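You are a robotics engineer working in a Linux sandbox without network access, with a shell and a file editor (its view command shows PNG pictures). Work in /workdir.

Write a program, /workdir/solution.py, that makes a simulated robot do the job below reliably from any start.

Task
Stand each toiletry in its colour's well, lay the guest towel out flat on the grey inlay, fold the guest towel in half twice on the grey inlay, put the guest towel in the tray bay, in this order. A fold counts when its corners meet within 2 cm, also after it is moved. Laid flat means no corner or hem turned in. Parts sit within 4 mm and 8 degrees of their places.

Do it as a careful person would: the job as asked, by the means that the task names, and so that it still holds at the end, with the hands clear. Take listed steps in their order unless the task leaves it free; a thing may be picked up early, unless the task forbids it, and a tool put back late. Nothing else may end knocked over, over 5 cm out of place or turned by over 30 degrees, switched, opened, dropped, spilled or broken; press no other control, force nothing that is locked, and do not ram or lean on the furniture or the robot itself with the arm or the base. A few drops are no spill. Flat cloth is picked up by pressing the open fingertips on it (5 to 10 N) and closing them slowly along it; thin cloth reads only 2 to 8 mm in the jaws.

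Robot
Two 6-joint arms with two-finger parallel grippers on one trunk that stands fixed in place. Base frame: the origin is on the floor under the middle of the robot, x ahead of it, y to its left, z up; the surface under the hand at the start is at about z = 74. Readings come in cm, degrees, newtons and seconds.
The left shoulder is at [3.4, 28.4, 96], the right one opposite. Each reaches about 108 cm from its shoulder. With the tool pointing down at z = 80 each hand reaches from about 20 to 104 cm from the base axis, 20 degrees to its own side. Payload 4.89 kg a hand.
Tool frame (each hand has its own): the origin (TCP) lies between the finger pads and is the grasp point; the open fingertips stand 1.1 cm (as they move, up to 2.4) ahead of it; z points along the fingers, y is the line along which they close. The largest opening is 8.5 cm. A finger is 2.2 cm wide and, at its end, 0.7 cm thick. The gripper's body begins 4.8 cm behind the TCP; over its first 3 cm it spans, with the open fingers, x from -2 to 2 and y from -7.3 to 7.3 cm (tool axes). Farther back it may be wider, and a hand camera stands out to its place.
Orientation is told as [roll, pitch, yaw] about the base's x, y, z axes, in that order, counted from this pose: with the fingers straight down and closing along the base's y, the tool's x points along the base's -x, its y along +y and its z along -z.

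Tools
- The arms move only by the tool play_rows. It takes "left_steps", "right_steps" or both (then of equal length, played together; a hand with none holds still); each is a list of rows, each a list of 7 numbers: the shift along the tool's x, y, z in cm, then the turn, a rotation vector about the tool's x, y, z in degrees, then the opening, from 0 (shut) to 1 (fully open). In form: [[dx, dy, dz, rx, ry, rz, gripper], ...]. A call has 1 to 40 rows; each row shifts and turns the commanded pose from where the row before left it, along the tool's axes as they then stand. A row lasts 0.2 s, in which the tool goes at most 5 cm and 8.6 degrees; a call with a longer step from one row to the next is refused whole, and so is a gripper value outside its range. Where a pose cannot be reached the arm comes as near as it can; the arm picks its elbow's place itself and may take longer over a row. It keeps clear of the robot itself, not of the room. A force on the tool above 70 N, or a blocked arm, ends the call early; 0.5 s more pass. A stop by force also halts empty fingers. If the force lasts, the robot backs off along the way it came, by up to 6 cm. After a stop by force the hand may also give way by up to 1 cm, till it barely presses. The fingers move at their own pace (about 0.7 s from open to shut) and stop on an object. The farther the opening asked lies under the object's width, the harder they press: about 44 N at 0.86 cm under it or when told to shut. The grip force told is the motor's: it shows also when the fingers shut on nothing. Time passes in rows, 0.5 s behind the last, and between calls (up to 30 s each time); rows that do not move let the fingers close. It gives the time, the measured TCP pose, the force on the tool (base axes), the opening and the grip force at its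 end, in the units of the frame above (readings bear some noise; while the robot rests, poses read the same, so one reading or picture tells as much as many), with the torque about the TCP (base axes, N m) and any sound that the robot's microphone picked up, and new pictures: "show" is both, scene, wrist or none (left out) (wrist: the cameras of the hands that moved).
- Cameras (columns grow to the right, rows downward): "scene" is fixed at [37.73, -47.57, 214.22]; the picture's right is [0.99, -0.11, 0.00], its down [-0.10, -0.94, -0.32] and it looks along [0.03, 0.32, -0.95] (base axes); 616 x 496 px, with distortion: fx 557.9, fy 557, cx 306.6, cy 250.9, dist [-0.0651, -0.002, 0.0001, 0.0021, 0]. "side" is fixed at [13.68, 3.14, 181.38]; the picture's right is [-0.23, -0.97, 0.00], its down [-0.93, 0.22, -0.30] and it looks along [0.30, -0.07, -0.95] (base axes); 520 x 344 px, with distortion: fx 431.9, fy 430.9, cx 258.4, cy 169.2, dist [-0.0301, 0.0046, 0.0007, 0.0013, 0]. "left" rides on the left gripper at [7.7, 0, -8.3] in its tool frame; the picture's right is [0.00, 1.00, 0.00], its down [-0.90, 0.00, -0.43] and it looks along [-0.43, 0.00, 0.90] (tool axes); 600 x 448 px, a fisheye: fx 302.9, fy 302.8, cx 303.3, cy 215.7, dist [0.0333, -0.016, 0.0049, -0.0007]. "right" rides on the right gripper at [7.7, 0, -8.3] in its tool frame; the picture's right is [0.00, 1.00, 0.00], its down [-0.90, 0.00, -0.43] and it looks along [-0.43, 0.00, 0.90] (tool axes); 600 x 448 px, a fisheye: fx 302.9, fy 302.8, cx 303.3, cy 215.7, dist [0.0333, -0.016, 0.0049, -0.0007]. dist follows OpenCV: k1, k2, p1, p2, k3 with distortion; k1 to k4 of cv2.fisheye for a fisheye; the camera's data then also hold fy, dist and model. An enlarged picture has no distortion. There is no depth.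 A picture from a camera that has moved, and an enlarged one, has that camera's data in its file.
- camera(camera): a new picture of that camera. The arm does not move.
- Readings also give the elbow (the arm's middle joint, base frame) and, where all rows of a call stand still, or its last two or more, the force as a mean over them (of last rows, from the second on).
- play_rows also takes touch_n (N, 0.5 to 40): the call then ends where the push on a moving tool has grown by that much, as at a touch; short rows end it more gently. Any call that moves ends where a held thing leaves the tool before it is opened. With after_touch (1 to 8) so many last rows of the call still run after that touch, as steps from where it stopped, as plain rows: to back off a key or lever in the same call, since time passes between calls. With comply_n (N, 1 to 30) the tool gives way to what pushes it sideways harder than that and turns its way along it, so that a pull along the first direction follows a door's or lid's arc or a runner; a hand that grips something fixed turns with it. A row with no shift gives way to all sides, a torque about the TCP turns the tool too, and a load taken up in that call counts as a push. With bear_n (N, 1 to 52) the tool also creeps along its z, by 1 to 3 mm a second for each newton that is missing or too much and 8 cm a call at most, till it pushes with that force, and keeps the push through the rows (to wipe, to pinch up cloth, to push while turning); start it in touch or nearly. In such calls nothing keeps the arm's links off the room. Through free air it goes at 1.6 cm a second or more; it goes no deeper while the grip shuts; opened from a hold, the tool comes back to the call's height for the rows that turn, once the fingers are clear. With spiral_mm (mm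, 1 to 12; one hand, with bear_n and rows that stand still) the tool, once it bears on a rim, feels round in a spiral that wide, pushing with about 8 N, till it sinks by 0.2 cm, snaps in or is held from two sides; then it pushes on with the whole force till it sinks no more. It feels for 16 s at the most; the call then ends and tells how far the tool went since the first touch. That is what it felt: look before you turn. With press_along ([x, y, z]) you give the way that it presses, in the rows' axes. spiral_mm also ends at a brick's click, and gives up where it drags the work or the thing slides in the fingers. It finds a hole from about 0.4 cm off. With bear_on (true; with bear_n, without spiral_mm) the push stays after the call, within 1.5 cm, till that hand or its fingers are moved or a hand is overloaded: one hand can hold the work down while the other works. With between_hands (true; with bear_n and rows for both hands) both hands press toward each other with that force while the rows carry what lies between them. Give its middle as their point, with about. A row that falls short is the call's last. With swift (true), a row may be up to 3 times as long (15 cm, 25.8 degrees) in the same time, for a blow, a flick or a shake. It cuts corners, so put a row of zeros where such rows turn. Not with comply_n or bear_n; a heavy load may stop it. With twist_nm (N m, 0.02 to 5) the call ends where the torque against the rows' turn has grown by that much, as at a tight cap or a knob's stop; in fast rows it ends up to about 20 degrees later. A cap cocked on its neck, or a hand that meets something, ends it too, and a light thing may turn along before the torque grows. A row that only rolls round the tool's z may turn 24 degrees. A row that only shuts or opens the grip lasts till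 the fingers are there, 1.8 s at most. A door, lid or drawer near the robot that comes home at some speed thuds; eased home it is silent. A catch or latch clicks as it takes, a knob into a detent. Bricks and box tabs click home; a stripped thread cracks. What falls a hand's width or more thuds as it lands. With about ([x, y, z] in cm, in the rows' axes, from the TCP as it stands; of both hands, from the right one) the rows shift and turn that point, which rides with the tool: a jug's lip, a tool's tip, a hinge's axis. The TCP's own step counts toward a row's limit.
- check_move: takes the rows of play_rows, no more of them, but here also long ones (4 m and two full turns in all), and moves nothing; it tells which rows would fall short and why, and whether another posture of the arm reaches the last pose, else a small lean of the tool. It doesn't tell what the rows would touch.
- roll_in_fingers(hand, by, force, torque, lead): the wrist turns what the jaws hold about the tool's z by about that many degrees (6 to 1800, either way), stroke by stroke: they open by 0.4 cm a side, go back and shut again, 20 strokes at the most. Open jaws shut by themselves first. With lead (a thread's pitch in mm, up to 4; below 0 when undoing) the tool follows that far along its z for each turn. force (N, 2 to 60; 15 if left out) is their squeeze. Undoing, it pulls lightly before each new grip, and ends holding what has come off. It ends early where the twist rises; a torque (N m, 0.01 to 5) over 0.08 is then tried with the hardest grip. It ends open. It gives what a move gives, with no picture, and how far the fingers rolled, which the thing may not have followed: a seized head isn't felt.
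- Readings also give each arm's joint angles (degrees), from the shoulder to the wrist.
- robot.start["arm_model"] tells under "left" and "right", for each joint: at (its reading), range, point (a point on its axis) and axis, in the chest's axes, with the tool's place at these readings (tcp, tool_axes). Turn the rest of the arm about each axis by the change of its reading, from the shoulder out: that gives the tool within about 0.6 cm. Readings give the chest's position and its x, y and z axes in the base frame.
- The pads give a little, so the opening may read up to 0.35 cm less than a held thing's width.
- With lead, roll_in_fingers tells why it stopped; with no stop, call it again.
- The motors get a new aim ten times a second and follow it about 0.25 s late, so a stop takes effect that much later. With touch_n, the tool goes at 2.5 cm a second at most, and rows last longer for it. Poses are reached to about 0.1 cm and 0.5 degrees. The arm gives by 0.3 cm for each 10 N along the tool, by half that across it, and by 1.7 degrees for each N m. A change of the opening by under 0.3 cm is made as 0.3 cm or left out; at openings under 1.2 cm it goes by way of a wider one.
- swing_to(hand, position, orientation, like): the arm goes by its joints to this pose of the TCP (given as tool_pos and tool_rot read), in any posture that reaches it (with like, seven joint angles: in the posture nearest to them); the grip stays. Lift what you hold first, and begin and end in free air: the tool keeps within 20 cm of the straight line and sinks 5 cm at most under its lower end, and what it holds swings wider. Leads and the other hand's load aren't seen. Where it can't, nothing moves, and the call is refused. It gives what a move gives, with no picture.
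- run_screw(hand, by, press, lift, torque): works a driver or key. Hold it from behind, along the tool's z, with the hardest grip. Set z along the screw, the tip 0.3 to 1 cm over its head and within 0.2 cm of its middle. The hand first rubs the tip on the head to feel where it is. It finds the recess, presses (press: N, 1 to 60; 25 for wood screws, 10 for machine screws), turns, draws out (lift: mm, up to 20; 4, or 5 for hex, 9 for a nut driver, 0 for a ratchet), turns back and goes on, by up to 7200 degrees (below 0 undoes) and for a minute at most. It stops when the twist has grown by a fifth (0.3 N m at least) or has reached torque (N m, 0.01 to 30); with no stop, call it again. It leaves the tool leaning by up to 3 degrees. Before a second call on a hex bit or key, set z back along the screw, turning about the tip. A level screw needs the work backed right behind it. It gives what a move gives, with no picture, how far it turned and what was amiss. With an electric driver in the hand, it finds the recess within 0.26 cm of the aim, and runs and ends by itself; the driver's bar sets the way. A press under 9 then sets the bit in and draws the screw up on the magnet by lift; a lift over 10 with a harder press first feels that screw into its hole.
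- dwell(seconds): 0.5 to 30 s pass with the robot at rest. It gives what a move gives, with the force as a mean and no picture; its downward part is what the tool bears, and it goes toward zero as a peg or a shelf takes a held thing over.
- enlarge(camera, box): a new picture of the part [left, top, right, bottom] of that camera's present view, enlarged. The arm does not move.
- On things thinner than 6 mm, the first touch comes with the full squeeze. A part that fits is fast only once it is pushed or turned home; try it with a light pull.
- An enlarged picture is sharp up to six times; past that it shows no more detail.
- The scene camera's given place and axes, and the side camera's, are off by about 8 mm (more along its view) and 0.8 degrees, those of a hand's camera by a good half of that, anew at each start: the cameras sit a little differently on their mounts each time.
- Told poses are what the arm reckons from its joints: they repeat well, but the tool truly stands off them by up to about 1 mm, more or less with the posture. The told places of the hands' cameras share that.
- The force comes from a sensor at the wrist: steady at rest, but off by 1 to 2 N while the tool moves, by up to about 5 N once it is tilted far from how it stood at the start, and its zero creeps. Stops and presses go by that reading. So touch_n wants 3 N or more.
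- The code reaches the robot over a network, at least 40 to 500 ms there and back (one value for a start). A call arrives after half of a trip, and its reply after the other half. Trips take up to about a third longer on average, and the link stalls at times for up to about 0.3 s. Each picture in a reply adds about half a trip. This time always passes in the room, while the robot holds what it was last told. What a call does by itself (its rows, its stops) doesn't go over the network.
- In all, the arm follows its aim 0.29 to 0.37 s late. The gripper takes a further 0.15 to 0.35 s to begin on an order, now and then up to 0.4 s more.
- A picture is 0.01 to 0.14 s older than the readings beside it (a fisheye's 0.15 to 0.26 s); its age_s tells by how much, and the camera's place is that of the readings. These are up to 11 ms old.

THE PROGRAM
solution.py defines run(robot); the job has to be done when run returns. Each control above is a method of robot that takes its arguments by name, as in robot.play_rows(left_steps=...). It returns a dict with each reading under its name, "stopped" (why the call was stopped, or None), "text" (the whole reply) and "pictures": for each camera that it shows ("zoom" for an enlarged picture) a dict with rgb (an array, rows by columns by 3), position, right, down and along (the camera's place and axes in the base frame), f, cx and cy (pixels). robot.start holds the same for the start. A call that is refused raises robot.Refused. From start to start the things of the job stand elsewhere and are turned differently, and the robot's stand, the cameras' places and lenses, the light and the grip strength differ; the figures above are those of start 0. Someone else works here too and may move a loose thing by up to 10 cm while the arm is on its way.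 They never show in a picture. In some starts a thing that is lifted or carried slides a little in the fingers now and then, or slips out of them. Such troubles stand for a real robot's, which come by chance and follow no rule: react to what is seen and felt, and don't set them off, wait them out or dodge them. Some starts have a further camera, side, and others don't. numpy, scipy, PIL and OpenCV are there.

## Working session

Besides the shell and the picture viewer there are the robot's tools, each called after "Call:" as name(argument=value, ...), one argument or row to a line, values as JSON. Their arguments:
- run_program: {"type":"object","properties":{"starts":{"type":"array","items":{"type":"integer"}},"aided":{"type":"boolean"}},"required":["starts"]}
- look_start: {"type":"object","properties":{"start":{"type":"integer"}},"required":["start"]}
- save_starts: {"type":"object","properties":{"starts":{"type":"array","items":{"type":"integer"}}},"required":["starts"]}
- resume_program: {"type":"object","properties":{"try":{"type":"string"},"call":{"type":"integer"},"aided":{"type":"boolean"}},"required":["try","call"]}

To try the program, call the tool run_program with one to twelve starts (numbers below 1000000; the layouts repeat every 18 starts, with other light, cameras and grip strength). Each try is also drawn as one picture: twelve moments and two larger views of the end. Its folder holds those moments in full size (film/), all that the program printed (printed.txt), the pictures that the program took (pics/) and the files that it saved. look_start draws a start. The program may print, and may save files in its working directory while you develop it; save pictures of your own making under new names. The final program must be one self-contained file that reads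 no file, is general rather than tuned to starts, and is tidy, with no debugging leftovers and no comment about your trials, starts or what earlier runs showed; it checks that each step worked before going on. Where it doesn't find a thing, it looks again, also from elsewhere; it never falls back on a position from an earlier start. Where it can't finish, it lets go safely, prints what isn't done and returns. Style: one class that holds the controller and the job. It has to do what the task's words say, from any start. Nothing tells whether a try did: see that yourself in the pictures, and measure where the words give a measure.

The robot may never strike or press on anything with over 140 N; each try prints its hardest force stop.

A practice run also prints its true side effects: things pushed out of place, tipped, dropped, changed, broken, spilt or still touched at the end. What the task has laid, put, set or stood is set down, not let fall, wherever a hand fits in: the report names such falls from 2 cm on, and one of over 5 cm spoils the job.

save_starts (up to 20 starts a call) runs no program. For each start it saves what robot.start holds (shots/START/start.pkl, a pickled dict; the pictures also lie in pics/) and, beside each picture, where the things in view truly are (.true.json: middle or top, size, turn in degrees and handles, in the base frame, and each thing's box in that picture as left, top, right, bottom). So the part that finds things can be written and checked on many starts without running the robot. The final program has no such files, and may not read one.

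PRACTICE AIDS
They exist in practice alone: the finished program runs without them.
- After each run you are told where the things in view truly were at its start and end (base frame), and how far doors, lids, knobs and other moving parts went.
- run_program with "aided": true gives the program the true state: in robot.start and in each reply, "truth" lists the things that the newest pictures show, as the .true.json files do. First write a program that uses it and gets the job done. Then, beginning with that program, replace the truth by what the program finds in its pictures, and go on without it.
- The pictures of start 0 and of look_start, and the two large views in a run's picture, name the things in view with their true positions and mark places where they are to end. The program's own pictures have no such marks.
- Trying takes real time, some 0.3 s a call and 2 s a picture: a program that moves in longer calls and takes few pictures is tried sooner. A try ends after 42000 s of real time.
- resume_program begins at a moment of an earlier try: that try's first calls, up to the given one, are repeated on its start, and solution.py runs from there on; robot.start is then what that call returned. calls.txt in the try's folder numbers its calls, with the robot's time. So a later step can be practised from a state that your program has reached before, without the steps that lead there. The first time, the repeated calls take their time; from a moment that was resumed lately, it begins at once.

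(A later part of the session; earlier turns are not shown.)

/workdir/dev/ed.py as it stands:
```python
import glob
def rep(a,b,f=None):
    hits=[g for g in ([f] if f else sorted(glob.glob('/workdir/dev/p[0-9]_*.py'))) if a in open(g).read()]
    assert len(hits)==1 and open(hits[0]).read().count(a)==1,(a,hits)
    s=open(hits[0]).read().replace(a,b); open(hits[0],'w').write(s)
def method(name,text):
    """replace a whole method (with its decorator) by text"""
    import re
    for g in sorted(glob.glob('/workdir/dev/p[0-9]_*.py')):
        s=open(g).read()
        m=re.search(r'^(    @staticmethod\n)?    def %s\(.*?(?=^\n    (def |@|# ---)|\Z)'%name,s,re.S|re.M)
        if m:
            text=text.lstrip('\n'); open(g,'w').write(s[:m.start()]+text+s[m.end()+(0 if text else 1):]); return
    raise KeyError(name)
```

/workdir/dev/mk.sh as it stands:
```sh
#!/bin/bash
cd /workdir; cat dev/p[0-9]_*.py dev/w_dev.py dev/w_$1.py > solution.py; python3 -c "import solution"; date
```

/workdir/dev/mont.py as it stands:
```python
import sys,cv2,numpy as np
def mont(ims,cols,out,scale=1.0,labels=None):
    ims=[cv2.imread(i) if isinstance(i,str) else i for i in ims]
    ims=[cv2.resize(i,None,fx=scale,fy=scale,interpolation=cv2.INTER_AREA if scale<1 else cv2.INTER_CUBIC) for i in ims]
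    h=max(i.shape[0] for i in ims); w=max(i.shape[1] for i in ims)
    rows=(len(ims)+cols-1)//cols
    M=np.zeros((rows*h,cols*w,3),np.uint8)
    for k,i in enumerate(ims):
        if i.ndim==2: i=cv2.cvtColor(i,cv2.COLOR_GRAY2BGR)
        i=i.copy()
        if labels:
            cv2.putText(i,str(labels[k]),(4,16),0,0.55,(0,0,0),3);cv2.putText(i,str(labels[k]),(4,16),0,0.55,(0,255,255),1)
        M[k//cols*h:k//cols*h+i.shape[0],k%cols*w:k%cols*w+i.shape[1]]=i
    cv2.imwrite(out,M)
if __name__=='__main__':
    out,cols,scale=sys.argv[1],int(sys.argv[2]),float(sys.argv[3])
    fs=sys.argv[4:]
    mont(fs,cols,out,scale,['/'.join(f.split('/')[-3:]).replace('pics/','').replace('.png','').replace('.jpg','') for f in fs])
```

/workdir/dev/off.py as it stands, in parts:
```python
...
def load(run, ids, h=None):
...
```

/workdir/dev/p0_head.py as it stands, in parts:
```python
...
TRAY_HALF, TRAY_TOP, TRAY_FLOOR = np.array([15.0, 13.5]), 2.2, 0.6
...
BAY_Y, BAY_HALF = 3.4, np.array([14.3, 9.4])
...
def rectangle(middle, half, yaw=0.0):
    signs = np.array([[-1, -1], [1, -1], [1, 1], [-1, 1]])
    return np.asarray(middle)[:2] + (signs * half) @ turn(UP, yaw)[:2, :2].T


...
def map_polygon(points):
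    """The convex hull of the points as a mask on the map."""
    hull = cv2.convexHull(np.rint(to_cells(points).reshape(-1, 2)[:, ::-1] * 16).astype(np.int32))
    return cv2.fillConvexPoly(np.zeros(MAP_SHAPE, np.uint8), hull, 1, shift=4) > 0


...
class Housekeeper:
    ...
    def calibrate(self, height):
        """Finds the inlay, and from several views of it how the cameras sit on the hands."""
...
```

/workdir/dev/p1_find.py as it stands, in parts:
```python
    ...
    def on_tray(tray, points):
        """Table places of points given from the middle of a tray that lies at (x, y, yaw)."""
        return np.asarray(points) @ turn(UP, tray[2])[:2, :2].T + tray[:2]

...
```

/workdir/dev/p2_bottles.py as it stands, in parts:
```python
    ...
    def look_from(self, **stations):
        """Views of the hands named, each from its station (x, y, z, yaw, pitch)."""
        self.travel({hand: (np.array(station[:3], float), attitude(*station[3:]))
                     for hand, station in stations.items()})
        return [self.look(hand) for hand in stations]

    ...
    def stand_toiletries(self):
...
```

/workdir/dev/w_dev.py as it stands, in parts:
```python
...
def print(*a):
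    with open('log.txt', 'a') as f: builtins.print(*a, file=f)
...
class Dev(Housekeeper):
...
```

Call:
run_program(
  starts=[3,5,11,13,15],
  aided=true,
)

```text
start 3: the program crashed; ended at 16 s after 12 calls; force stops 0; side effects: none; picture: runs/011_start3/film.png
truly, at the start (base frame, cm): bath oil flask middle [58.7, 24.2, 75.4], turned -177.0 degrees; mouthwash flask middle [71.2, 24.3, 75.6], turned 0.0 degrees; hand cream flask middle [51.2, 34.6, 78.3], turned 51.0 degrees; bath salts jar middle [40.9, 39.1, 75.8], turned 90.0 degrees; sun lotion flask middle [50.0, 30.0, 78.5], turned -163.0 degrees; lip balm pot middle [59.4, 37.9, 77.3], turned -34.0 degrees; guest towel middle [63.6, 3.6, 76.4], its own corners [[59.4, 3.4, 74.3], [71.5, -4.9, 74.3], [73.5, 6.3, 74.3], [47.8, 4.5, 74.3]], 27% lying open; grey inlay top [61.0, 4.0, 74.0], turned -90.0 degrees; tray bay top [60.0, -33.1, 74.6], turned -90.0 degrees; work board middle [60.5, 34.8, 74.4], turned -90.0 degrees; bath tray middle [60.0, -36.5, 75.1], turned -90.0 degrees; letter box door of flat 7 middle [71.2, -59.6, 100.7], turned to 0.0 degrees (shut 0.0, open 88.0); letter flap of flat 7 middle [71.2, -59.6, 104.0], turned to -0.0 degrees (shut 0.0, open 80.0); letter box door of flat 8 middle [44.2, -59.6, 100.7], turned to 0.0 degrees (shut 0.0, open 88.0); letter flap of flat 8 middle [44.2, -59.6, 104.0], turned to -0.0 degrees (shut 0.0, open 80.0); letter box door of flat 6 middle [44.2, -59.6, 113.2], turned to 0.0 degrees (shut 0.0, open 88.0)
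truly, at the end (base frame, cm): bath oil flask middle [58.7, 24.2, 75.4], turned -177.0 degrees; mouthwash flask middle [71.2, 24.3, 75.6], turned 0.0 degrees; hand cream flask middle [51.2, 34.6, 78.3], turned 51.0 degrees; bath salts jar middle [40.9, 39.1, 75.8], turned 90.0 degrees; sun lotion flask middle [50.0, 30.0, 78.5], turned -163.0 degrees; lip balm pot middle [59.4, 37.9, 77.3], turned -34.0 degrees; guest towel middle [63.6, 3.6, 76.4], its own corners [[59.4, 3.4, 74.3], [71.5, -4.9, 74.3], [73.5, 6.3, 74.3], [47.8, 4.5, 74.3]], 27% lying open; grey inlay top [61.0, 4.0, 74.0], turned -90.0 degrees; tray bay top [60.0, -33.1, 74.6], turned -90.0 degrees; work board middle [60.5, 34.8, 74.4], turned -90.0 degrees; bath tray middle [60.0, -36.5, 75.1], turned -90.0 degrees
truly, parts that move: letter box door of flat 7 turns from 0 (shut) to 88 (open) degrees: 0 at the start, 0 to 0 on the way, 0 at the end; letter flap of flat 7 turns from 0 (shut) to 80 (open) degrees: -0 at the start, -0 to -0 on the way, -0 at the end; letter box door of flat 8 turns from 0 (shut) to 88 (open) degrees: 0 at the start, 0 to 0 on the way, 0 at the end; letter flap of flat 8 turns from 0 (shut) to 80 (open) degrees: -0 at the start, -0 to -0 on the way, -0 at the end; letter box door of flat 6 turns from 0 (shut) to 88 (open) degrees: 0 at the start, 0 to 0 on the way, 0 at the end
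Traceback (most recent call last):
  File "solution.py", line 1014, in run
    h = Dev(robot); h.calibrate(30); ok = h.stand_toiletries()
                                          ~~~~~~~~~~~~~~~~~~^^
  File "solution.py", line 963, in stand_toiletries
    done = self.attempt(self.advance_a_toiletry)
  File "solution.py", line 1010, in attempt
    ok = super().attempt(step, *a)
  File "solution.py", line 927, in attempt
    step(*arguments)
    ~~~~^^^^^^^^^^^^
  File "solution.py", line 940, in advance_a_toiletry
    views = self.survey()
  File "solution.py", line 996, in survey
    v = super().survey()
  File "solution.py", line 805, in survey
    views = self.look_from(left=(-11, 16, 25, -90, 26), right=(3, -26, 30, 0, 15))
  File "solution.py", line 793, in look_from
    self.travel({hand: (np.array(station[:3], float), attitude(*station[3:]))
    ~~~~~~~~~~~^^^^^^^^^^^^^^^^^^^^^^^^^^^^^^^^^^^^^^^^^^^^^^^^^^^^^^^^^^^^^^
  File "solution.py", line 773, in travel
    heights = cv2.dilate(self.obstacles(), np.ones((21, 21)))
                         ~~~~~~~~~~~~~~^^
  File "solution.py", line 663, in obstacles
    heights = np.maximum(self.ground(), np.float32(heap))
                         ~~~~~~~~~~~^^
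  File "solution.py", line 651, in ground
    heights[map_polygon(self.on_tray(self.tray, rectangle([0, 0], TRAY_HALF)))] = TRAY_TOP
                        ~~~~~~~~~~~~^^^^^^^^^^^^^^^^^^^^^^^^^^^^^^^^^^^^^^^^^
  File "solution.py", line 465, in on_tray
    return np.asarray(points) @ turn(UP, tray[2])[:2, :2].T + tray[:2]
                                         ~~~~^^^
TypeError: 'NoneType' object is not subscriptable

start 5: the program crashed; ended at 14 s after 12 calls; force stops 0; side effects: none; picture: runs/011_start5/film.png
truly, at the start (base frame, cm): bath oil flask middle [36.8, 24.6, 75.4], turned 94.0 degrees; mouthwash flask middle [68.2, 23.3, 78.4], turned -86.0 degrees; hand cream flask middle [63.0, 35.0, 75.3], turned 3.0 degrees; bath salts jar middle [70.2, 29.3, 77.7], turned 92.0 degrees; sun lotion flask middle [58.6, 15.8, 75.2], turned 13.0 degrees; lip balm pot middle [47.5, 29.2, 77.3], turned -16.0 degrees; guest towel middle [61.9, -3.5, 76.2], its own corners [[58.0, -3.9, 74.3], [71.1, -11.1, 74.3], [73.1, 2.1, 74.3], [46.1, -3.0, 74.3]], 26% lying open; grey inlay top [56.0, -6.0, 74.0], turned -90.0 degrees; tray bay top [55.0, -43.1, 74.6], turned -90.0 degrees; work board middle [55.6, 24.9, 74.4], turned -86.0 degrees; bath tray middle [55.0, -46.5, 75.1], turned -90.0 degrees; letter flap of flat 7 middle [66.2, -69.6, 104.0], turned to -0.0 degrees (shut 0.0, open 80.0); letter box door of flat 7 middle [66.2, -69.6, 100.7], turned to 0.0 degrees (shut 0.0, open 88.0)
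truly, at the end (base frame, cm): bath oil flask middle [36.8, 24.6, 75.4], turned 94.0 degrees; mouthwash flask middle [68.2, 23.3, 78.4], turned -86.0 degrees; hand cream flask middle [63.0, 35.0, 75.3], turned 3.0 degrees; bath salts jar middle [70.2, 29.3, 77.7], turned 92.0 degrees; sun lotion flask middle [58.6, 15.8, 75.2], turned 13.0 degrees; lip balm pot middle [47.5, 29.2, 77.3], turned -16.0 degrees; guest towel middle [61.9, -3.5, 76.2], its own corners [[58.0, -3.9, 74.3], [71.1, -11.1, 74.3], [73.1, 2.1, 74.3], [46.1, -3.0, 74.3]], 26% lying open; grey inlay top [56.0, -6.0, 74.0], turned -90.0 degrees; tray bay top [55.0, -43.1, 74.6], turned -90.0 degrees; work board middle [55.6, 24.9, 74.4], turned -86.0 degrees; bath tray middle [55.0, -46.5, 75.1], turned -90.0 degrees
truly, parts that move: letter flap of flat 7 turns from 0 (shut) to 80 (open) degrees: -0 at the start, -0 to -0 on the way, -0 at the end; letter box door of flat 7 turns from 0 (shut) to 88 (open) degrees: 0 at the start, 0 to 0 on the way, 0 at the end
Traceback (most recent call last):
  File "solution.py", line 1014, in run
    h = Dev(robot); h.calibrate(30); ok = h.stand_toiletries()
                                          ~~~~~~~~~~~~~~~~~~^^
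  File "solution.py", line 963, in stand_toiletries
    done = self.attempt(self.advance_a_toiletry)
  File "solution.py", line 1010, in attempt
    ok = super().attempt(step, *a)
  File "solution.py", line 927, in attempt
    step(*arguments)
    ~~~~^^^^^^^^^^^^
  File "solution.py", line 940, in advance_a_toiletry
    views = self.survey()
  File "solution.py", line 996, in survey
    v = super().survey()
  File "solution.py", line 805, in survey
    views = self.look_from(left=(-11, 16, 25, -90, 26), right=(3, -26, 30, 0, 15))
  File "solution.py", line 793, in look_from
    self.travel({hand: (np.array(station[:3], float), attitude(*station[3:]))
    ~~~~~~~~~~~^^^^^^^^^^^^^^^^^^^^^^^^^^^^^^^^^^^^^^^^^^^^^^^^^^^^^^^^^^^^^^
  File "solution.py", line 773, in travel
    heights = cv2.dilate(self.obstacles(), np.ones((21, 21)))
                         ~~~~~~~~~~~~~~^^
  File "solution.py", line 663, in obstacles
    heights = np.maximum(self.ground(), np.float32(heap))
                         ~~~~~~~~~~~^^
  File "solution.py", line 651, in ground
    heights[map_polygon(self.on_tray(self.tray, rectangle([0, 0], TRAY_HALF)))] = TRAY_TOP
                        ~~~~~~~~~~~~^^^^^^^^^^^^^^^^^^^^^^^^^^^^^^^^^^^^^^^^^
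  File "solution.py", line 465, in on_tray
    return np.asarray(points) @ turn(UP, tray[2])[:2, :2].T + tray[:2]
                                         ~~~~^^^
TypeError: 'NoneType' object is not subscriptable

start 11: the program crashed; ended at 19 s after 12 calls; force stops 0; side effects: none; picture: runs/011_start11/film.png
truly, at the start (base frame, cm): bath oil flask middle [59.4, 16.1, 75.4], turned -5.0 degrees; mouthwash flask middle [55.5, 30.5, 78.4], turned 100.0 degrees; hand cream flask middle [50.8, 16.5, 75.3], turned 0.0 degrees; bath salts jar middle [66.3, 28.8, 77.7], turned -54.0 degrees; sun lotion flask middle [47.6, 27.6, 78.5], turned 155.0 degrees; lip balm pot middle [45.6, 15.9, 75.5], turned -179.0 degrees; guest towel middle [64.5, 0.3, 76.4], its own corners [[60.4, 0.3, 74.3], [72.1, -9.0, 74.3], [73.5, 3.2, 74.3], [48.8, 2.8, 74.3]], 27% lying open; grey inlay top [56.0, -6.0, 74.0], turned -90.0 degrees; tray bay top [55.0, -43.1, 74.6], turned -90.0 degrees; work board middle [55.0, 25.5, 74.4], turned -90.0 degrees; bath tray middle [55.0, -46.5, 75.1], turned -90.0 degrees; letter box door of flat 7 middle [66.2, -69.6, 100.7], turned to 0.0 degrees (shut 0.0, open 88.0); letter flap of flat 7 middle [66.2, -69.6, 104.0], turned to -0.0 degrees (shut 0.0, open 80.0); letter box door of flat 8 middle [39.2, -69.6, 100.7], turned to 0.0 degrees (shut 0.0, open 88.0); letter box door of flat 6 middle [39.2, -69.6, 113.2], turned to 0.0 degrees (shut 0.0, open 88.0)
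truly, at the end (base frame, cm): bath oil flask middle [59.4, 16.1, 75.4], turned -5.0 degrees; mouthwash flask middle [55.5, 30.5, 78.4], turned 100.0 degrees; hand cream flask middle [50.8, 16.5, 75.3], turned 0.0 degrees; bath salts jar middle [66.3, 28.8, 77.7], turned -54.0 degrees; sun lotion flask middle [47.6, 27.6, 78.5], turned 155.0 degrees; lip balm pot middle [45.6, 15.9, 75.5], turned -179.0 degrees; guest towel middle [64.5, 0.3, 76.4], its own corners [[60.4, 0.3, 74.3], [72.1, -9.0, 74.3], [73.5, 3.2, 74.3], [48.8, 2.8, 74.3]], 27% lying open; grey inlay top [56.0, -6.0, 74.0], turned -90.0 degrees; tray bay top [55.0, -43.1, 74.6], turned -90.0 degrees; work board middle [55.0, 25.5, 74.4], turned -90.0 degrees; bath tray middle [55.0, -46.5, 75.1], turned -90.0 degrees; letter box door of flat 8 middle [39.2, -69.6, 100.7], turned to 0.0 degrees (shut 0.0, open 88.0)
truly, parts that move: letter box door of flat 7 turns from 0 (shut) to 88 (open) degrees: 0 at the start, 0 to 0 on the way, 0 at the end; letter flap of flat 7 turns from 0 (shut) to 80 (open) degrees: -0 at the start, -0 to -0 on the way, -0 at the end; letter box door of flat 8 turns from 0 (shut) to 88 (open) degrees: 0 at the start, 0 to 0 on the way, 0 at the end; letter box door of flat 6 turns from 0 (shut) to 88 (open) degrees: 0 at the start, 0 to 0 on the way, 0 at the end
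Traceback (most recent call last):
  File "solution.py", line 1014, in run
    h = Dev(robot); h.calibrate(30); ok = h.stand_toiletries()
                                          ~~~~~~~~~~~~~~~~~~^^
  File "solution.py", line 963, in stand_toiletries
    done = self.attempt(self.advance_a_toiletry)
  File "solution.py", line 1010, in attempt
    ok = super().attempt(step, *a)
  File "solution.py", line 927, in attempt
    step(*arguments)
    ~~~~^^^^^^^^^^^^
  File "solution.py", line 940, in advance_a_toiletry
    views = self.survey()
  File "solution.py", line 996, in survey
    v = super().survey()
  File "solution.py", line 805, in survey
    views = self.look_from(left=(-11, 16, 25, -90, 26), right=(3, -26, 30, 0, 15))
  File "solution.py", line 793, in look_from
    self.travel({hand: (np.array(station[:3], float), attitude(*station[3:]))
    ~~~~~~~~~~~^^^^^^^^^^^^^^^^^^^^^^^^^^^^^^^^^^^^^^^^^^^^^^^^^^^^^^^^^^^^^^
  File "solution.py", line 773, in travel
    heights = cv2.dilate(self.obstacles(), np.ones((21, 21)))
                         ~~~~~~~~~~~~~~^^
  File "solution.py", line 663, in obstacles
    heights = np.maximum(self.ground(), np.float32(heap))
                         ~~~~~~~~~~~^^
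  File "solution.py", line 651, in ground
    heights[map_polygon(self.on_tray(self.tray, rectangle([0, 0], TRAY_HALF)))] = TRAY_TOP
                        ~~~~~~~~~~~~^^^^^^^^^^^^^^^^^^^^^^^^^^^^^^^^^^^^^^^^^
  File "solution.py", line 465, in on_tray
    return np.asarray(points) @ turn(UP, tray[2])[:2, :2].T + tray[:2]
                                         ~~~~^^^
TypeError: 'NoneType' object is not subscriptable

start 13: the program crashed; ended at 14 s after 12 calls; force stops 0; side effects: none; picture: runs/011_start13/film.png
truly, at the start (base frame, cm): bath oil flask middle [44.8, 36.2, 75.4], turned -175.0 degrees; mouthwash flask middle [51.9, 22.7, 78.4], turned -85.0 degrees; hand cream flask middle [51.2, 32.5, 77.4], turned 152.0 degrees; bath salts jar middle [67.0, 30.7, 77.7], turned -124.0 degrees; sun lotion flask middle [43.4, 22.7, 78.5], turned -84.0 degrees; lip balm pot middle [47.1, 15.4, 75.5], turned 1.0 degrees; guest towel middle [53.7, 1.0, 76.3], its own corners [[49.7, 0.7, 74.3], [62.3, -6.8, 74.3], [65.1, 6.3, 74.3], [38.0, 1.9, 74.3]], 26% lying open; grey inlay top [56.0, -6.0, 74.0], turned -90.0 degrees; tray bay top [55.0, -43.1, 74.6], turned -90.0 degrees; work board middle [53.7, 25.7, 74.4], turned -86.0 degrees; bath tray middle [55.0, -46.5, 75.1], turned -90.0 degrees; letter flap of flat 7 middle [66.2, -69.6, 104.0], turned to -0.0 degrees (shut 0.0, open 80.0); letter box door of flat 7 middle [66.2, -69.6, 100.7], turned to 0.0 degrees (shut 0.0, open 88.0); letter box door of flat 5 middle [66.2, -69.6, 113.2], turned to 0.0 degrees (shut 0.0, open 88.0); letter flap of flat 8 middle [39.2, -69.6, 104.0], turned to -0.0 degrees (shut 0.0, open 80.0); letter box door of flat 8 middle [39.2, -69.6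, 100.7], turned to 0.0 degrees (shut 0.0, open 88.0)
truly, at the end (base frame, cm): bath oil flask middle [44.8, 36.2, 75.4], turned -175.0 degrees; mouthwash flask middle [51.9, 22.7, 78.4], turned -85.0 degrees; hand cream flask middle [51.2, 32.5, 77.4], turned 152.0 degrees; bath salts jar middle [67.0, 30.7, 77.7], turned -124.0 degrees; sun lotion flask middle [43.4, 22.7, 78.5], turned -84.0 degrees; lip balm pot middle [47.1, 15.4, 75.5], turned 1.0 degrees; guest towel middle [53.7, 1.0, 76.3], its own corners [[49.7, 0.7, 74.3], [62.3, -6.8, 74.3], [65.1, 6.3, 74.3], [38.0, 1.9, 74.3]], 26% lying open; grey inlay top [56.0, -6.0, 74.0], turned -90.0 degrees; tray bay top [55.0, -43.1, 74.6], turned -90.0 degrees; work board middle [53.7, 25.7, 74.4], turned -86.0 degrees; bath tray middle [55.0, -46.5, 75.1], turned -90.0 degrees; letter box door of flat 7 middle [66.2, -69.6, 100.7], turned to 0.0 degrees (shut 0.0, open 88.0); letter flap of flat 7 middle [66.2, -69.6, 104.0], turned to -0.0 degrees (shut 0.0, open 80.0)
truly, parts that move: letter flap of flat 7 turns from 0 (shut) to 80 (open) degrees: -0 at the start, -0 to -0 on the way, -0 at the end; letter box door of flat 7 turns from 0 (shut) to 88 (open) degrees: 0 at the start, 0 to 0 on the way, 0 at the end; letter box door of flat 5 turns from 0 (shut) to 88 (open) degrees: 0 at the start, 0 to 0 on the way, 0 at the end; letter flap of flat 8 turns from 0 (shut) to 80 (open) degrees: -0 at the start, -0 to -0 on the way, -0 at the end; letter box door of flat 8 turns from 0 (shut) to 88 (open) degrees: 0 at the start, 0 to 0 on the way, 0 at the end
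Traceback (most recent call last):
  File "solution.py", line 1014, in run
    h = Dev(robot); h.calibrate(30); ok = h.stand_toiletries()
                                          ~~~~~~~~~~~~~~~~~~^^
  File "solution.py", line 963, in stand_toiletries
    done = self.attempt(self.advance_a_toiletry)
  File "solution.py", line 1010, in attempt
    ok = super().attempt(step, *a)
  File "solution.py", line 927, in attempt
    step(*arguments)
    ~~~~^^^^^^^^^^^^
  File "solution.py", line 940, in advance_a_toiletry
    views = self.survey()
  File "solution.py", line 996, in survey
    v = super().survey()
  File "solution.py", line 805, in survey
    views = self.look_from(left=(-11, 16, 25, -90, 26), right=(3, -26, 30, 0, 15))
  File "solution.py", line 793, in look_from
    self.travel({hand: (np.array(station[:3], float), attitude(*station[3:]))
    ~~~~~~~~~~~^^^^^^^^^^^^^^^^^^^^^^^^^^^^^^^^^^^^^^^^^^^^^^^^^^^^^^^^^^^^^^
  File "solution.py", line 773, in travel
    heights = cv2.dilate(self.obstacles(), np.ones((21, 21)))
                         ~~~~~~~~~~~~~~^^
  File "solution.py", line 663, in obstacles
    heights = np.maximum(self.ground(), np.float32(heap))
                         ~~~~~~~~~~~^^
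  File "solution.py", line 651, in ground
    heights[map_polygon(self.on_tray(self.tray, rectangle([0, 0], TRAY_HALF)))] = TRAY_TOP
                        ~~~~~~~~~~~~^^^^^^^^^^^^^^^^^^^^^^^^^^^^^^^^^^^^^^^^^
  File "solution.py", line 465, in on_tray
    return np.asarray(points) @ turn(UP, tray[2])[:2, :2].T + tray[:2]
                                         ~~~~^^^
TypeError: 'NoneType' object is not subscriptable

start 15: the program crashed; ended at 15 s after 12 calls; force stops 0; side effects: none; picture: runs/011_start15/film.png
truly, at the start (base frame, cm): bath oil flask middle [51.4, 32.5, 78.7], turned 138.0 degrees; mouthwash flask middle [80.4, 21.9, 75.6], turned 80.0 degrees; hand cream flask middle [58.1, 23.4, 78.3], turned 123.0 degrees; bath salts jar middle [68.0, 36.0, 75.8], turned 166.0 degrees; sun lotion flask middle [59.3, 32.5, 78.5], turned -13.0 degrees; lip balm pot middle [47.4, 27.6, 77.3], turned -84.0 degrees; guest towel middle [58.0, 0.7, 76.3], its own corners [[53.9, 0.1, 74.3], [67.1, -6.5, 74.3], [66.8, 4.1, 74.3], [42.0, 0.6, 74.3]], 27% lying open; grey inlay top [61.0, -6.0, 74.0], turned -90.0 degrees; tray bay top [60.0, -43.1, 74.6], turned -90.0 degrees; work board middle [61.4, 27.1, 74.4], turned -101.0 degrees; bath tray middle [60.0, -46.5, 75.1], turned -90.0 degrees; letter flap of flat 7 middle [71.2, -69.6, 104.0], turned to -0.0 degrees (shut 0.0, open 80.0); letter box door of flat 7 middle [71.2, -69.6, 100.7], turned to 0.0 degrees (shut 0.0, open 88.0); letter box door of flat 6 middle [44.2, -69.6, 113.2], turned to 0.0 degrees (shut 0.0, open 88.0)
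truly, at the end (base frame, cm): bath oil flask middle [51.4, 32.5, 78.7], turned 138.0 degrees; mouthwash flask middle [80.4, 21.9, 75.6], turned 80.0 degrees; hand cream flask middle [58.1, 23.4, 78.3], turned 123.0 degrees; bath salts jar middle [68.0, 36.0, 75.8], turned 166.0 degrees; sun lotion flask middle [59.3, 32.5, 78.5], turned -13.0 degrees; lip balm pot middle [47.4, 27.6, 77.3], turned -84.0 degrees; guest towel middle [58.0, 0.7, 76.3], its own corners [[53.9, 0.1, 74.3], [67.1, -6.5, 74.3], [66.8, 4.1, 74.3], [42.0, 0.6, 74.3]], 27% lying open; grey inlay top [61.0, -6.0, 74.0], turned -90.0 degrees; tray bay top [60.0, -43.1, 74.6], turned -90.0 degrees; work board middle [61.4, 27.1, 74.4], turned -101.0 degrees; bath tray middle [60.0, -46.5, 75.1], turned -90.0 degrees; letter box door of flat 7 middle [71.2, -69.6, 100.7], turned to 0.0 degrees (shut 0.0, open 88.0)
truly, parts that move: letter flap of flat 7 turns from 0 (shut) to 80 (open) degrees: -0 at the start, -0 to -0 on the way, -0 at the end; letter box door of flat 7 turns from 0 (shut) to 88 (open) degrees: 0 at the start, 0 to 0 on the way, 0 at the end; letter box door of flat 6 turns from 0 (shut) to 88 (open) degrees: 0 at the start, 0 to 0 on the way, 0 at the end
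Traceback (most recent call last):
  File "solution.py", line 1014, in run
    h = Dev(robot); h.calibrate(30); ok = h.stand_toiletries()
                                          ~~~~~~~~~~~~~~~~~~^^
  File "solution.py", line 963, in stand_toiletries
    done = self.attempt(self.advance_a_toiletry)
  File "solution.py", line 1010, in attempt
    ok = super().attempt(step, *a)
  File "solution.py", line 927, in attempt
    step(*arguments)
    ~~~~^^^^^^^^^^^^
  File "solution.py", line 940, in advance_a_toiletry
    views = self.survey()
  File "solution.py", line 996, in survey
    v = super().survey()
  File "solution.py", line 805, in survey
    views = self.look_from(left=(-11, 16, 25, -90, 26), right=(3, -26, 30, 0, 15))
  File "solution.py", line 793, in look_from
    self.travel({hand: (np.array(station[:3], float), attitude(*station[3:]))
    ~~~~~~~~~~~^^^^^^^^^^^^^^^^^^^^^^^^^^^^^^^^^^^^^^^^^^^^^^^^^^^^^^^^^^^^^^
  File "solution.py", line 773, in travel
    heights = cv2.dilate(self.obstacles(), np.ones((21, 21)))
                         ~~~~~~~~~~~~~~^^
  File "solution.py", line 663, in obstacles
    heights = np.maximum(self.ground(), np.float32(heap))
                         ~~~~~~~~~~~^^
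  File "solution.py", line 651, in ground
    heights[map_polygon(self.on_tray(self.tray, rectangle([0, 0], TRAY_HALF)))] = TRAY_TOP
                        ~~~~~~~~~~~~^^^^^^^^^^^^^^^^^^^^^^^^^^^^^^^^^^^^^^^^^
  File "solution.py", line 465, in on_tray
    return np.asarray(points) @ turn(UP, tray[2])[:2, :2].T + tray[:2]
                                         ~~~~^^^
TypeError: 'NoneType' object is not subscriptable
```

```bash
cd /workdir/dev && python3 - <<'EOF'
from ed import *
rep("""        heights[map_polygon(self.on_tray(self.tray, rectangle([0, 0], TRAY_HALF)))] = TRAY_TOP
        heights[map_polygon(self.on_tray(self.tray, rectangle([0, BAY_Y], BAY_HALF)))] = TRAY_FLOOR
""","""        if self.tray is not None:
            for y, half, height in ((0, TRAY_HALF, TRAY_TOP), (BAY_Y, BAY_HALF, TRAY_FLOOR)):
                heights[map_polygon(self.on_tray(self.tray, rectangle([0, y], half)))] = height
""")
EOF
cat >> w_dev.py <<'EOF'
def run(robot):
    h = Dev(robot); ok = None
    try: ok = main(h)
    except Exception: print(traceback.format_exc()); builtins.print(traceback.format_exc()[-200:])
    builtins.print(ok, 'fails', h.fails, 'real %.0f' % (time.time() - h.t0))
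EOF
cat > w_b.py <<'EOF'
def main(h):
    h.calibrate(30); ok = h.stand_toiletries()
    h.look_from(left=(0,25,20,-90,0), right=(0,-10,20,-90,25))
    return ok
EOF
./mk.sh b
```

```text
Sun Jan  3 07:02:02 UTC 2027
```

Call:
run_program(
  starts=[5],
  aided=true,
)

```text
start 5: the program ran to its end; ended at 1191 s after 515 calls; force stops 2, the hardest at 99 N; side effects: none; picture: runs/012_start5/film.png
truly, at the start (base frame, cm): bath oil flask middle [36.8, 24.6, 75.4], turned 94.0 degrees; mouthwash flask middle [68.2, 23.3, 78.4], turned -86.0 degrees; hand cream flask middle [63.0, 35.0, 75.3], turned 3.0 degrees; bath salts jar middle [70.2, 29.3, 77.7], turned 92.0 degrees; sun lotion flask middle [58.6, 15.8, 75.2], turned 13.0 degrees; lip balm pot middle [47.5, 29.2, 77.3], turned -16.0 degrees; guest towel middle [61.9, -3.5, 76.2], its own corners [[58.0, -3.9, 74.3], [71.1, -11.1, 74.3], [73.1, 2.1, 74.3], [46.1, -3.0, 74.3]], 26% lying open; grey inlay top [56.0, -6.0, 74.0], turned -90.0 degrees; tray bay top [55.0, -43.1, 74.6], turned -90.0 degrees; work board middle [55.6, 24.9, 74.4], turned -86.0 degrees; bath tray middle [55.0, -46.5, 75.1], turned -90.0 degrees; letter flap of flat 7 middle [66.2, -69.6, 104.0], turned to -0.0 degrees (shut 0.0, open 80.0); letter box door of flat 7 middle [66.2, -69.6, 100.7], turned to 0.0 degrees (shut 0.0, open 88.0)
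truly, at the end (base frame, cm): bath oil flask middle [58.9, -24.1, 77.8], turned 34.0 degrees; mouthwash flask middle [50.0, -17.9, 77.5], turned 121.0 degrees; hand cream flask middle [57.4, -55.0, 78.0], turned -26.0 degrees; bath salts jar middle [52.5, -54.9, 77.4], turned 26.0 degrees; sun lotion flask middle [47.5, -55.0, 78.2], turned -26.0 degrees; lip balm pot middle [42.6, -54.9, 77.0], turned -76.0 degrees; guest towel middle [61.9, -3.5, 76.2], its own corners [[58.0, -3.9, 74.3], [71.1, -11.1, 74.3], [73.1, 2.1, 74.3], [46.1, -3.0, 74.3]], 26% lying open; grey inlay top [56.0, -6.0, 74.0], turned -90.0 degrees; tray bay top [55.0, -43.0, 74.6], turned -90.0 degrees; work board middle [55.6, 24.9, 74.4], turned -86.0 degrees; bath tray middle [55.0, -46.5, 75.1], turned -90.0 degrees
truly, parts that move: letter flap of flat 7 turns from 0 (shut) to 80 (open) degrees: -0 at the start, -0 to -0 on the way, -0 at the end; letter box door of flat 7 turns from 0 (shut) to 88 (open) degrees: 0 at the start, 0 to 0 on the way, 0 at the end; letter box door of flat 8 turns from 0 (shut) to 88 (open) degrees: 0 at the start, 0 to 0 on the way, 0 at the end; letter box door of flat 6 turns from 0 (shut) to 88 (open) degrees: 0 at the start, 0 to 0 on the way, 0 at the end; letter box lock of flat 7 turns from 0 (shut) to 90 (open) degrees: 0 at the start, 0 to 0 on the way, 0 at the end; letter flap of flat 8 turns from 0 (shut) to 80 (open) degrees: -0 at the start, -0 to -0 on the way, -0 at the end; letter box lock of flat 5 turns from 0 (shut) to 90 (open) degrees: 0 at the start, 0 to 0 on the way, 0 at the end; letter box door of flat 5 turns from 0 (shut) to 88 (open) degrees: 0 at the start, 0 to 0 on the way, 0 at the end
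False fails 21 real 1284
```

```bash
cd /workdir; r=$(ls -d runs/* | tail -1); echo $r; head -52 $r/log.txt | tail -38 | cut -c1-260; grep -v "^  #" $r/log.txt | grep -v -e SURVEY -e TAKE | tail -n +7 | cut -c1-170
```

```text
runs/012_start5
  #15 V10 right toiletries>advance_a_toiletry>survey>look_from
  #16 t24 ies>advance_a_toiletry>survey>look_from>travel l [ 10.99  15.9   24.91  26.    -0.14 -90.3 ] F[-0.8 -0.6 -0.7] w8.51/0 r [ -1.08 -48.01  20.01 -24.     0.45  89.81] F[-0.7  1.2  0. ] w8.51/0 
  #17 V11 left toiletries>advance_a_toiletry>survey>look_from
  #18 V12 right toiletries>advance_a_toiletry>survey>look_from
SURVEY tray [ -0.99 -40.44  -0.08] [] green err [ 0.22 -0.16 -0.  ] tilt 0/0 orange err [ 0.03  0.04 -0.  ] tilt 90/90 purple err [ 0.26 -0.21 -0.05] tilt 0/0 blue err [ 0.18 -0.18 -0.  ] tilt 0/0 yellow err [ 0.1  -0.13  0.  ] tilt 90/90 pink err [ 0.23 -0.14
TAKE left Bottle(name='orange', foot=array([-15.37,  30.9 ,   1.4 ]), axis=array([-1.  , -0.06,  0.  ])) -> [ -1.4 -15.5   1.4] [-0.87  0.5   0.  ] cost 2.4 1.8
  #19 t36 tand_toiletries>advance_a_toiletry>take>travel l [-18.58  30.74   6.9   -0.48   9.99   3.29] F[-0.7 -0.4 -0.3] w8.51/0 
  #20 V13 left stand_toiletries>advance_a_toiletry>take
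  #21 t38 stand_toiletries>advance_a_toiletry>take l [-18.41  30.59   5.97  -0.41   9.99   2.89] F[-0.8 -0.6 -0.2] w4.65/0 
  #22 t40 stand_toiletries>advance_a_toiletry>take l [-18.48  30.68   2.89  -0.32  10.     2.39] F[-0.5 -0.6 -0.3] w4.65/0 
  #23 t42 stand_toiletries>advance_a_toiletry>take>grip l [-18.49  30.67   2.89  -0.32  10.     2.39] F[-0.7 -0.8 -0.2] w2.71/21 
  #24 t43 stand_toiletries>advance_a_toiletry>take>rest l [-18.49  30.68   2.89  -0.32  10.     2.39] F[-0.7 -0.9 -0.2] w2.71/21 r [ -1.07 -47.99  20.01 -24.     0.45  89.81] F[-1.2  1.   0. ] w8.51/0 
TOOK err [0.07 0.03 0.  ] tilt 90/90
  #25 t47 stand_toiletries>advance_a_toiletry>put>travel l [ -4.09 -13.89   5.03   4.59   8.66 -29.67] F[-0.6 -0.4 -0.5] w2.71/20 
  #26 V14 left and_toiletries>advance_a_toiletry>put>has_slid
HELD orange 0.67 err [ 0.05 -0.11  0.04] tilt 90/90 | fit 0.71 err [ 0.34 -0.28 -0.54] tilt 90/92 dfoot [ 0.28 -0.16 -0.44]
  #27 t49 stand_toiletries>advance_a_toiletry>put l [ -4.08 -13.87   3.37   5.01   9.   -30.18] F[-0.6 -0.7 -0.8] w2.71/21 
  #28 t51 stand_toiletries>advance_a_toiletry>put l [ -4.17 -13.9    2.9    4.95   8.34 -30.11] F[-0.8 -0.6 -0.5] w2.71/21 stopped in row 7 (left hand): the force on the tool changed by as much as was asked; the commanded pose now lies on the row's line, as fa
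LETGO orange [ -1.43 -15.49   1.43] well [-12.68  33.47   0.83]
  #29 t53 _toiletries>advance_a_toiletry>put>let_go>grip l [ -4.17 -13.9    2.91   4.95   8.34 -30.11] F[-1.  -0.5 -0.2] w4.03/0 
  #30 t54 toiletries>advance_a_toiletry>put>let_go>shift l [ -4.16 -13.9    7.34   4.95   8.34 -30.11] F[-0.3 -0.2 -0.2] w4.03/0 
  #31 t59 iletries>advance_a_toiletry>stand_aside>travel l [-4.01 32.91 26.16  0.3  -0.   -0.2 ] F[-0.2 -1.  -0.6] w4.03/0 
TAKE right Bottle(name='orange', foot=array([ -1.4, -15.5,   1.4]), axis=array([-0.87,  0.5 ,  0.  ])) -> [ -4. -14.   0.] [0. 0. 1.] cost 4.3 1.8
  #32 t64 tand_toiletries>advance_a_toiletry>take>travel r [ -4.92 -13.41   6.79 -17.36 -30.16 -30.07] F[-1.6  0.5 -0.6] w8.51/0 
  #33 V15 right stand_toiletries>advance_a_toiletry>take
  #34 t66 stand_toiletries>advance_a_toiletry>take r [ -4.92 -13.41   6.04 -18.29 -30.19 -31.2 ] F[-1.7  1.  -0.1] w4.59/0 
  #35 t68 stand_toiletries>advance_a_toiletry>take r [ -4.87 -13.55   2.84 -18.2  -29.66 -31.67] F[-1.9  0.5 -0.5] w4.65/0 
  #36 t70 stand_toiletries>advance_a_toiletry>take>grip r [ -4.87 -13.55   2.85 -18.2  -29.66 -31.67] F[-1.9  0.5 -0.7] w2.77/23 
  #37 t71 stand_toiletries>advance_a_toiletry>take>rest l [-4.01 32.88 26.17  0.3  -0.   -0.2 ] F[-0.1 -0.7 -0.5] w4.03/0 r [ -4.87 -13.55   2.85 -18.2  -29.66 -31.67] F[-2.1  0.7 -0.9] w2.77/22 
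TOOK err [ 0.12 -0.19 -0.  ] tilt 90/90
  #38 t75 stand_toiletries>advance_a_toiletry>put>travel r [ -2.58 -13.57   6.02 -14.45  53.48  15.05] F[1.3 2.  1.3] w2.71/22 
  #39 V16 right and_toiletries>advance_a_toiletry>put>has_slid
SLID orange 0.51 err [ 0.02  0.02 -0.2 ] tilt 0/0 | fit 0.70 err [-0.55 -0.13  0.02] tilt 0/14 dfoot [-1.43 -0.39  0.33]
  #40 t78 stand_toiletries>advance_a_toiletry>put>travel r [ -2.11 -13.47   6.35 -10.6   39.71  15.06] F[1.3 1.6 0.4] w2.71/22 
  #41 V17 right and_toiletries>advance_a_toiletry>put>has_slid
HELD orange 0.71 err [-0.51 -0.11 -0.15] tilt 14/0 | fit 0.76 err [-0.54 -0.12 -0.22] tilt 14/1 dfoot [-0.11 -0.03 -0.07]
  #42 t80 stand_toiletries>advance_a_toiletry>put r [ -2.1  -13.48   4.72 -10.99  40.02  15.01] F[1.6 1.6 0.9] w2.71/22 
  #43 t81 stand_toiletries>advance_a_toiletry>put r [ -2.1  -13.47   4.34 -10.77  40.49  15.12] F[0.9 2.  1.6] w2.71/22 stopped in row 6 (right hand): the force on the tool changed by as much as was asked; the commanded pose now lies on the row's line, as far 
LETGO orange [ -4.04 -13.98   0.06] well [-15.29  34.97  -0.54]
advance_a_toiletry: the orange toiletry is not where it was
FAILED advance_a_toiletry
advance_a_toiletry: stopped in row 16 (right hand): the arm was blocked; the commanded pose is now the measured one
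FAILED advance_a_toiletry
advance_a_toiletry: the left arm fell short
FAILED advance_a_toiletry
advance_a_toiletry: the orange toiletry is not where it was
FAILED advance_a_toiletry
TOOK err [0.07 0.21 0.  ] tilt 0/0
HELD blue 0.71 err [ 0.08 -0.1   0.26] tilt 1/1 | fit 0.77 err [ 0.6  -0.63 -1.22] tilt 1/2 dfoot [ 0.43 -0.44 -1.48]
LETGO blue [  8.05 -15.97   0.23] well [ 1.71 32.99 -0.37]
TOOK err [ 0.05  0.09 -0.  ] tilt 0/0
advance_a_toiletry: the blue toiletry is not in sight
FAILED advance_a_toiletry
LETGO blue [  8.01 -16.     0.01] well [ 1.66 32.96 -0.59]
advance_a_toiletry: the blue toiletry is not where it was
FAILED advance_a_toiletry
advance_a_toiletry: stopped in row 17 (left hand): the arm was blocked; the commanded pose is now the measured one
FAILED advance_a_toiletry
TOOK err [ 0.11 -0.12 -0.  ] tilt 90/90
advance_a_toiletry: stopped in row 20 (left hand): the force on the tool passed its limit at 99 N (the readings are from after the stop); the commanded pose is now the me
FAILED advance_a_toiletry
lay_aside: stopped in row 7 (left hand): the force on the tool passed its limit at 84 N (the readings are from after the stop); the commanded pose is now the measured one
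FAILED lay_aside
LETGO pink [ -3.89 -13.96   1.52] well [-5.35 35.    0.92]
TOOK err [ 0.15 -0.03 -0.  ] tilt 90/90
HELD pink 0.66 err [ 0.01  0.03 -0.19] tilt 0/0 | fit 0.67 err [-0.    0.03 -0.01] tilt 0/0 dfoot [-0.02 -0.01  0.18]
LETGO pink [-9.99 -8.   -0.16] well [-11.44  40.97  -0.76]
TOOK err [-0.01  0.05 -0.  ] tilt 0/0
HELD pink 0.64 err [ 0.03 -0.05 -0.03] tilt 1/0 | fit 0.66 err [ 0.29 -0.5  -0.39] tilt 1/1 dfoot [ 0.22 -0.39 -0.36]
LETGO pink [  1.47 -48.97   0.6 ] well [ 0.02 -0.01  0.  ]
TOOK err [ 0.22  0.01 -0.  ] tilt 0/0
HELD purple 0.66 err [ 0.03 -0.1   0.01] tilt 0/0 | fit 0.70 err [ 0.11 -0.18 -0.24] tilt 0/0 dfoot [ 0.06 -0.05 -0.25]
LETGO purple [-9.99 -8.    0.01] well [-6.53 40.93 -0.59]
TOOK err [0.02 0.14 0.  ] tilt 0/0
HELD purple 0.37 err [0.12 0.01 0.06] tilt 0/0 | fit 0.37 err [ 0.33 -0.11 -0.13] tilt 0/0 dfoot [ 0.23 -0.13 -0.19]
LETGO purple [ -3.42 -48.98   0.66] well [ 0.04 -0.05  0.06]
TOOK err [ 0.09 -0.13  0.  ] tilt 90/90
HELD yellow 0.73 err [0.01 0.02 0.07] tilt 1/0 | fit 0.77 err [ 0.27 -0.24  0.13] tilt 1/3 dfoot [ 0.39 -0.4   0.07]
LETGO yellow [-10.01  -8.01   0.12] well [-1.65 40.95 -0.48]
TOOK err [0.08 0.12 0.  ] tilt 0/0
SLID yellow 0.63 err [ 0.17 -0.    0.24] tilt 0/0 | fit 0.81 err [ 0.23 -0.02 -0.12] tilt 0/0 dfoot [ 0.04 -0.01 -0.36]
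HELD yellow 0.80 err [ 0.17  0.01 -0.15] tilt 1/0 | fit 0.80 err [ 0.27 -0.01 -0.27] tilt 1/1 dfoot [ 0.05 -0.01 -0.12]
LETGO yellow [ -8.29 -49.     0.48] well [ 0.07 -0.04 -0.12]
TOOK err [ 0.2  -0.01 -0.  ] tilt 0/0
HELD green 0.72 err [ 0.15 -0.14  0.07] tilt 1/0 | fit 0.79 err [ 0.19 -0.19 -0.11] tilt 1/4 dfoot [ 0.17 -0.17 -0.18]
LETGO green [-10.02  -8.    -0.01] well [ 3.24 40.94 -0.61]
TOOK err [0.05 0.18 0.  ] tilt 0/0
HELD green 0.37 err [ 0.06 -0.03  0.03] tilt 0/0 | fit 0.37 err [ 5.9  -3.42 -7.61] tilt 0/33 dfoot [ 6.95 -4.03 -7.26]
LETGO green [-13.26 -48.9    0.58] well [ 0.01  0.03 -0.02]
TOOK err [-0.02  0.05  0.  ] tilt 90/90
advance_a_toiletry: stopped in row 6 (right hand): the held thing left the tool; the commanded pose is now the measured one
FAILED advance_a_toiletry
TOOK err [0.19 0.13 0.  ] tilt 90/90
HELD orange 0.48 err [-0.04 -0.02  0.12] tilt 1/0 | fit 0.55 err [ 2.76 -1.62  0.6 ] tilt 1/4 dfoot [ 3.05 -1.75  0.49]
LETGO orange [ -4.02 -13.98   0.14] well [-15.22  35.    -0.46]
TOOK err [ 0.14  0.12 -0.  ] tilt 0/0
advance_a_toiletry: stopped in row 9 (right hand): the held thing left the tool; the commanded pose is now the measured one
FAILED advance_a_toiletry
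TOOK err [0.05 0.06 0.  ] tilt 0/0
advance_a_toiletry: the blue toiletry is not in sight
FAILED advance_a_toiletry
LETGO blue [ -5.98 -11.88   0.02] well [-12.29  37.1   -0.58]
advance_a_toiletry: the blue toiletry is not where it was
FAILED advance_a_toiletry
TOOK err [0.24 0.03 0.  ] tilt 90/90
SLID orange 0.43 err [ 0.08  0.05 -0.23] tilt 0/0 | fit 0.67 err [-1.18  0.05 -0.63] tilt 0/22 dfoot [-2.66  0.   -0.13]
HELD orange 0.70 err [-0.92  0.01 -1.04] tilt 22/0 | fit 0.70 err [-0.95  0.01 -0.95] tilt 22/1 dfoot [-0.07 -0.    0.09]
advance_a_toiletry: the orange toiletry did not touch down
FAILED advance_a_toiletry
LETGO orange [  2.07 -17.97  -0.85] well [-9.14 31.   -1.45]
TOOK err [ 0.17  0.06 -0.  ] tilt 90/90
SLID orange 0.42 err [-0.01  0.   -0.17] tilt 0/0 | fit 0.63 err [-1.33  0.   -0.78] tilt 0/22 dfoot [-2.75 -0.01 -0.34]
HELD orange 0.69 err [-0.89  0.01 -1.22] tilt 22/0 | fit 0.71 err [-0.84  0.01 -1.  ] tilt 22/2 dfoot [ 0.18 -0.    0.22]
advance_a_toiletry: the orange toiletry did not touch down
FAILED advance_a_toiletry
LETGO orange [  2.1  -18.02  -1.06] well [-9.14 30.94 -1.66]
advance_a_toiletry: the blue toiletry is not where it was
FAILED advance_a_toiletry
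advance_a_toiletry: the blue toiletry is not where it was
FAILED advance_a_toiletry
TOOK err [ 0.15  0.15 -0.  ] tilt 90/90
SLID orange 0.25 err [ 0.28  0.05 -0.14] tilt 4/0 | fit 0.53 err [-0.36  0.05 -0.17] tilt 4/4 dfoot [-0.91  0.01 -0.02]
HELD orange 0.57 err [-0.4   0.04 -0.24] tilt 8/0 | fit 0.58 err [-0.26  0.04 -0.14] tilt 8/2 dfoot [0.28 0.   0.1 ]
LETGO orange [  1.98 -18.04  -0.08] well [-9.26 30.95 -0.68]
advance_a_toiletry: the orange toiletry is not where it was
FAILED advance_a_toiletry
advance_a_toiletry: the orange toiletry is not where it was
FAILED advance_a_toiletry
advance_a_toiletry: the blue toiletry is not where it was
FAILED advance_a_toiletry
advance_a_toiletry: the blue toiletry is not where it was
FAILED advance_a_toiletry
```

```bash
cd /workdir; r=runs/012_start5; grep -B3 -E "^advance.*(blocked|limit|short|left the tool)" $r/log.txt | grep -v "^advance" | sed -E 's/[a-z_>]*toiletry>//' | cut -c1-215; grep -B1 -E "not where|not in sight|^SLID" $r/log.txt | grep -oE " V[0-9]+" | tr -d '\n'
cat > dev/sv.py <<'EOF'
from off import *
r=sys.argv[1]; cols=int(sys.argv[2]); sc=float(sys.argv[3]); ids=[int(x.strip('V')) for x in sys.argv[4:]]
h,vs=load('/workdir/runs/'+r,ids); mont([np.ascontiguousarray(v.picture['rgb'][...,::-1]) for v in vs],cols,'/workdir/view/a.jpg',sc,ids)
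EOF
python3 dev/sv.py 012_start5 4 .65 $(grep -B1 -E "not where|not in sight|^SLID" $r/log.txt | grep -oE " V[0-9]+" | head -12)
```

```text
  #64 V29 left survey>look_from
  #65 V30 right survey>look_from
  #66 t149 survey>look_from>travel l [ 24.88  21.02  29.21  13.96   1.27 -81.6 ] F[-0.4 -2.3 -1.1] w4.03/0 r [ 24.59 -25.29  29.   -13.37   1.94  79.66] F[-0.3  0.8 -0.3] w8.48/0 stopped in row 16 (right hand): the 
FAILED advance_a_toiletry
  #67 t153 survey>look_from>travel l [-11.1   15.37  24.87  25.7    0.35 -88.39] F[-0.9 -0.5 -0.5] w4.03/0 r [  2.98 -25.97  30.01  -0.08  15.1    0.3 ] F[0.2 0.5 0.2] w8.48/0 
--
  #151 V71 left survey>look_from
  #152 V72 right survey>look_from
  #153 t395 survey>look_from>travel l [ 25.    21.08  29.19  13.81   1.63 -82.04] F[-1.3  0.   0. ] w4.39/0 r [ 25.07 -24.95  29.17 -13.89   1.73  82.9 ] F[-1.4  0.7 -0.9] w8.51/0 stopped in row 17 (left hand): the 
--
  #172 t448 take>rest l [  7.14  40.     3.44  19.79   0.66 -87.25] F[-0.9  0.   0. ] w2.57/21 r [ -3.94 -33.06  26.03   0.2    0.     0.1 ] F[-0.3  0.4 -0.1] w8.51/0 
TOOK err [ 0.11 -0.12 -0.  ] tilt 90/90
  #173 t453 put>travel l [ -2.63 -14.32  10.49  -0.49  22.12 -31.77] F[-0.9 -0.8  5. ] w2.57/22 stopped in row 20 (left hand): the force on the tool passed its limit at 99 N (the readings are from after the stop); t
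--
  #331 t790 take>rest l [-3.92 33.06 25.96 -0.2   0.1   0.  ] F[-0.2 -0.2  0.1] w4.19/0 r [  1.17 -15.57   2.87  15.84  31.1  153.57] F[1.4 0.4 2.2] w2.77/22 
TOOK err [-0.02  0.05  0.  ] tilt 90/90
  #332 t791 put>travel r [  0.78 -15.37   7.68  13.77  33.81 137.09] F[1.7 0.1 1.3] w2.24/0 stopped in row 6 (right hand): the held thing left the tool; the commanded pose is now the measured one
--
  #360 t848 take>rest l [-3.93 33.01 25.96 -0.3  -0.2  -0.1 ] F[ 0.1 -0.1  0.4] w4.19/0 r [ -4.15 -13.92   6.38   3.78 -14.41  15.09] F[-0.9 -0.1 -0.2] w2.71/23 
TOOK err [ 0.14  0.12 -0.  ] tilt 0/0
  #361 t850 put>travel r [  3.87 -32.27  10.34  -4.61 -10.32 -24.59] F[-0.4  0.6 -0.6] w2.21/0 stopped in row 9 (right hand): the held thing left the tool; the commanded pose is now the measured one
 V16 V18 V37 V53 V60 V109 V144 V149 V155 V162 V168 V173 V179 V181 V188 V195 V200
```

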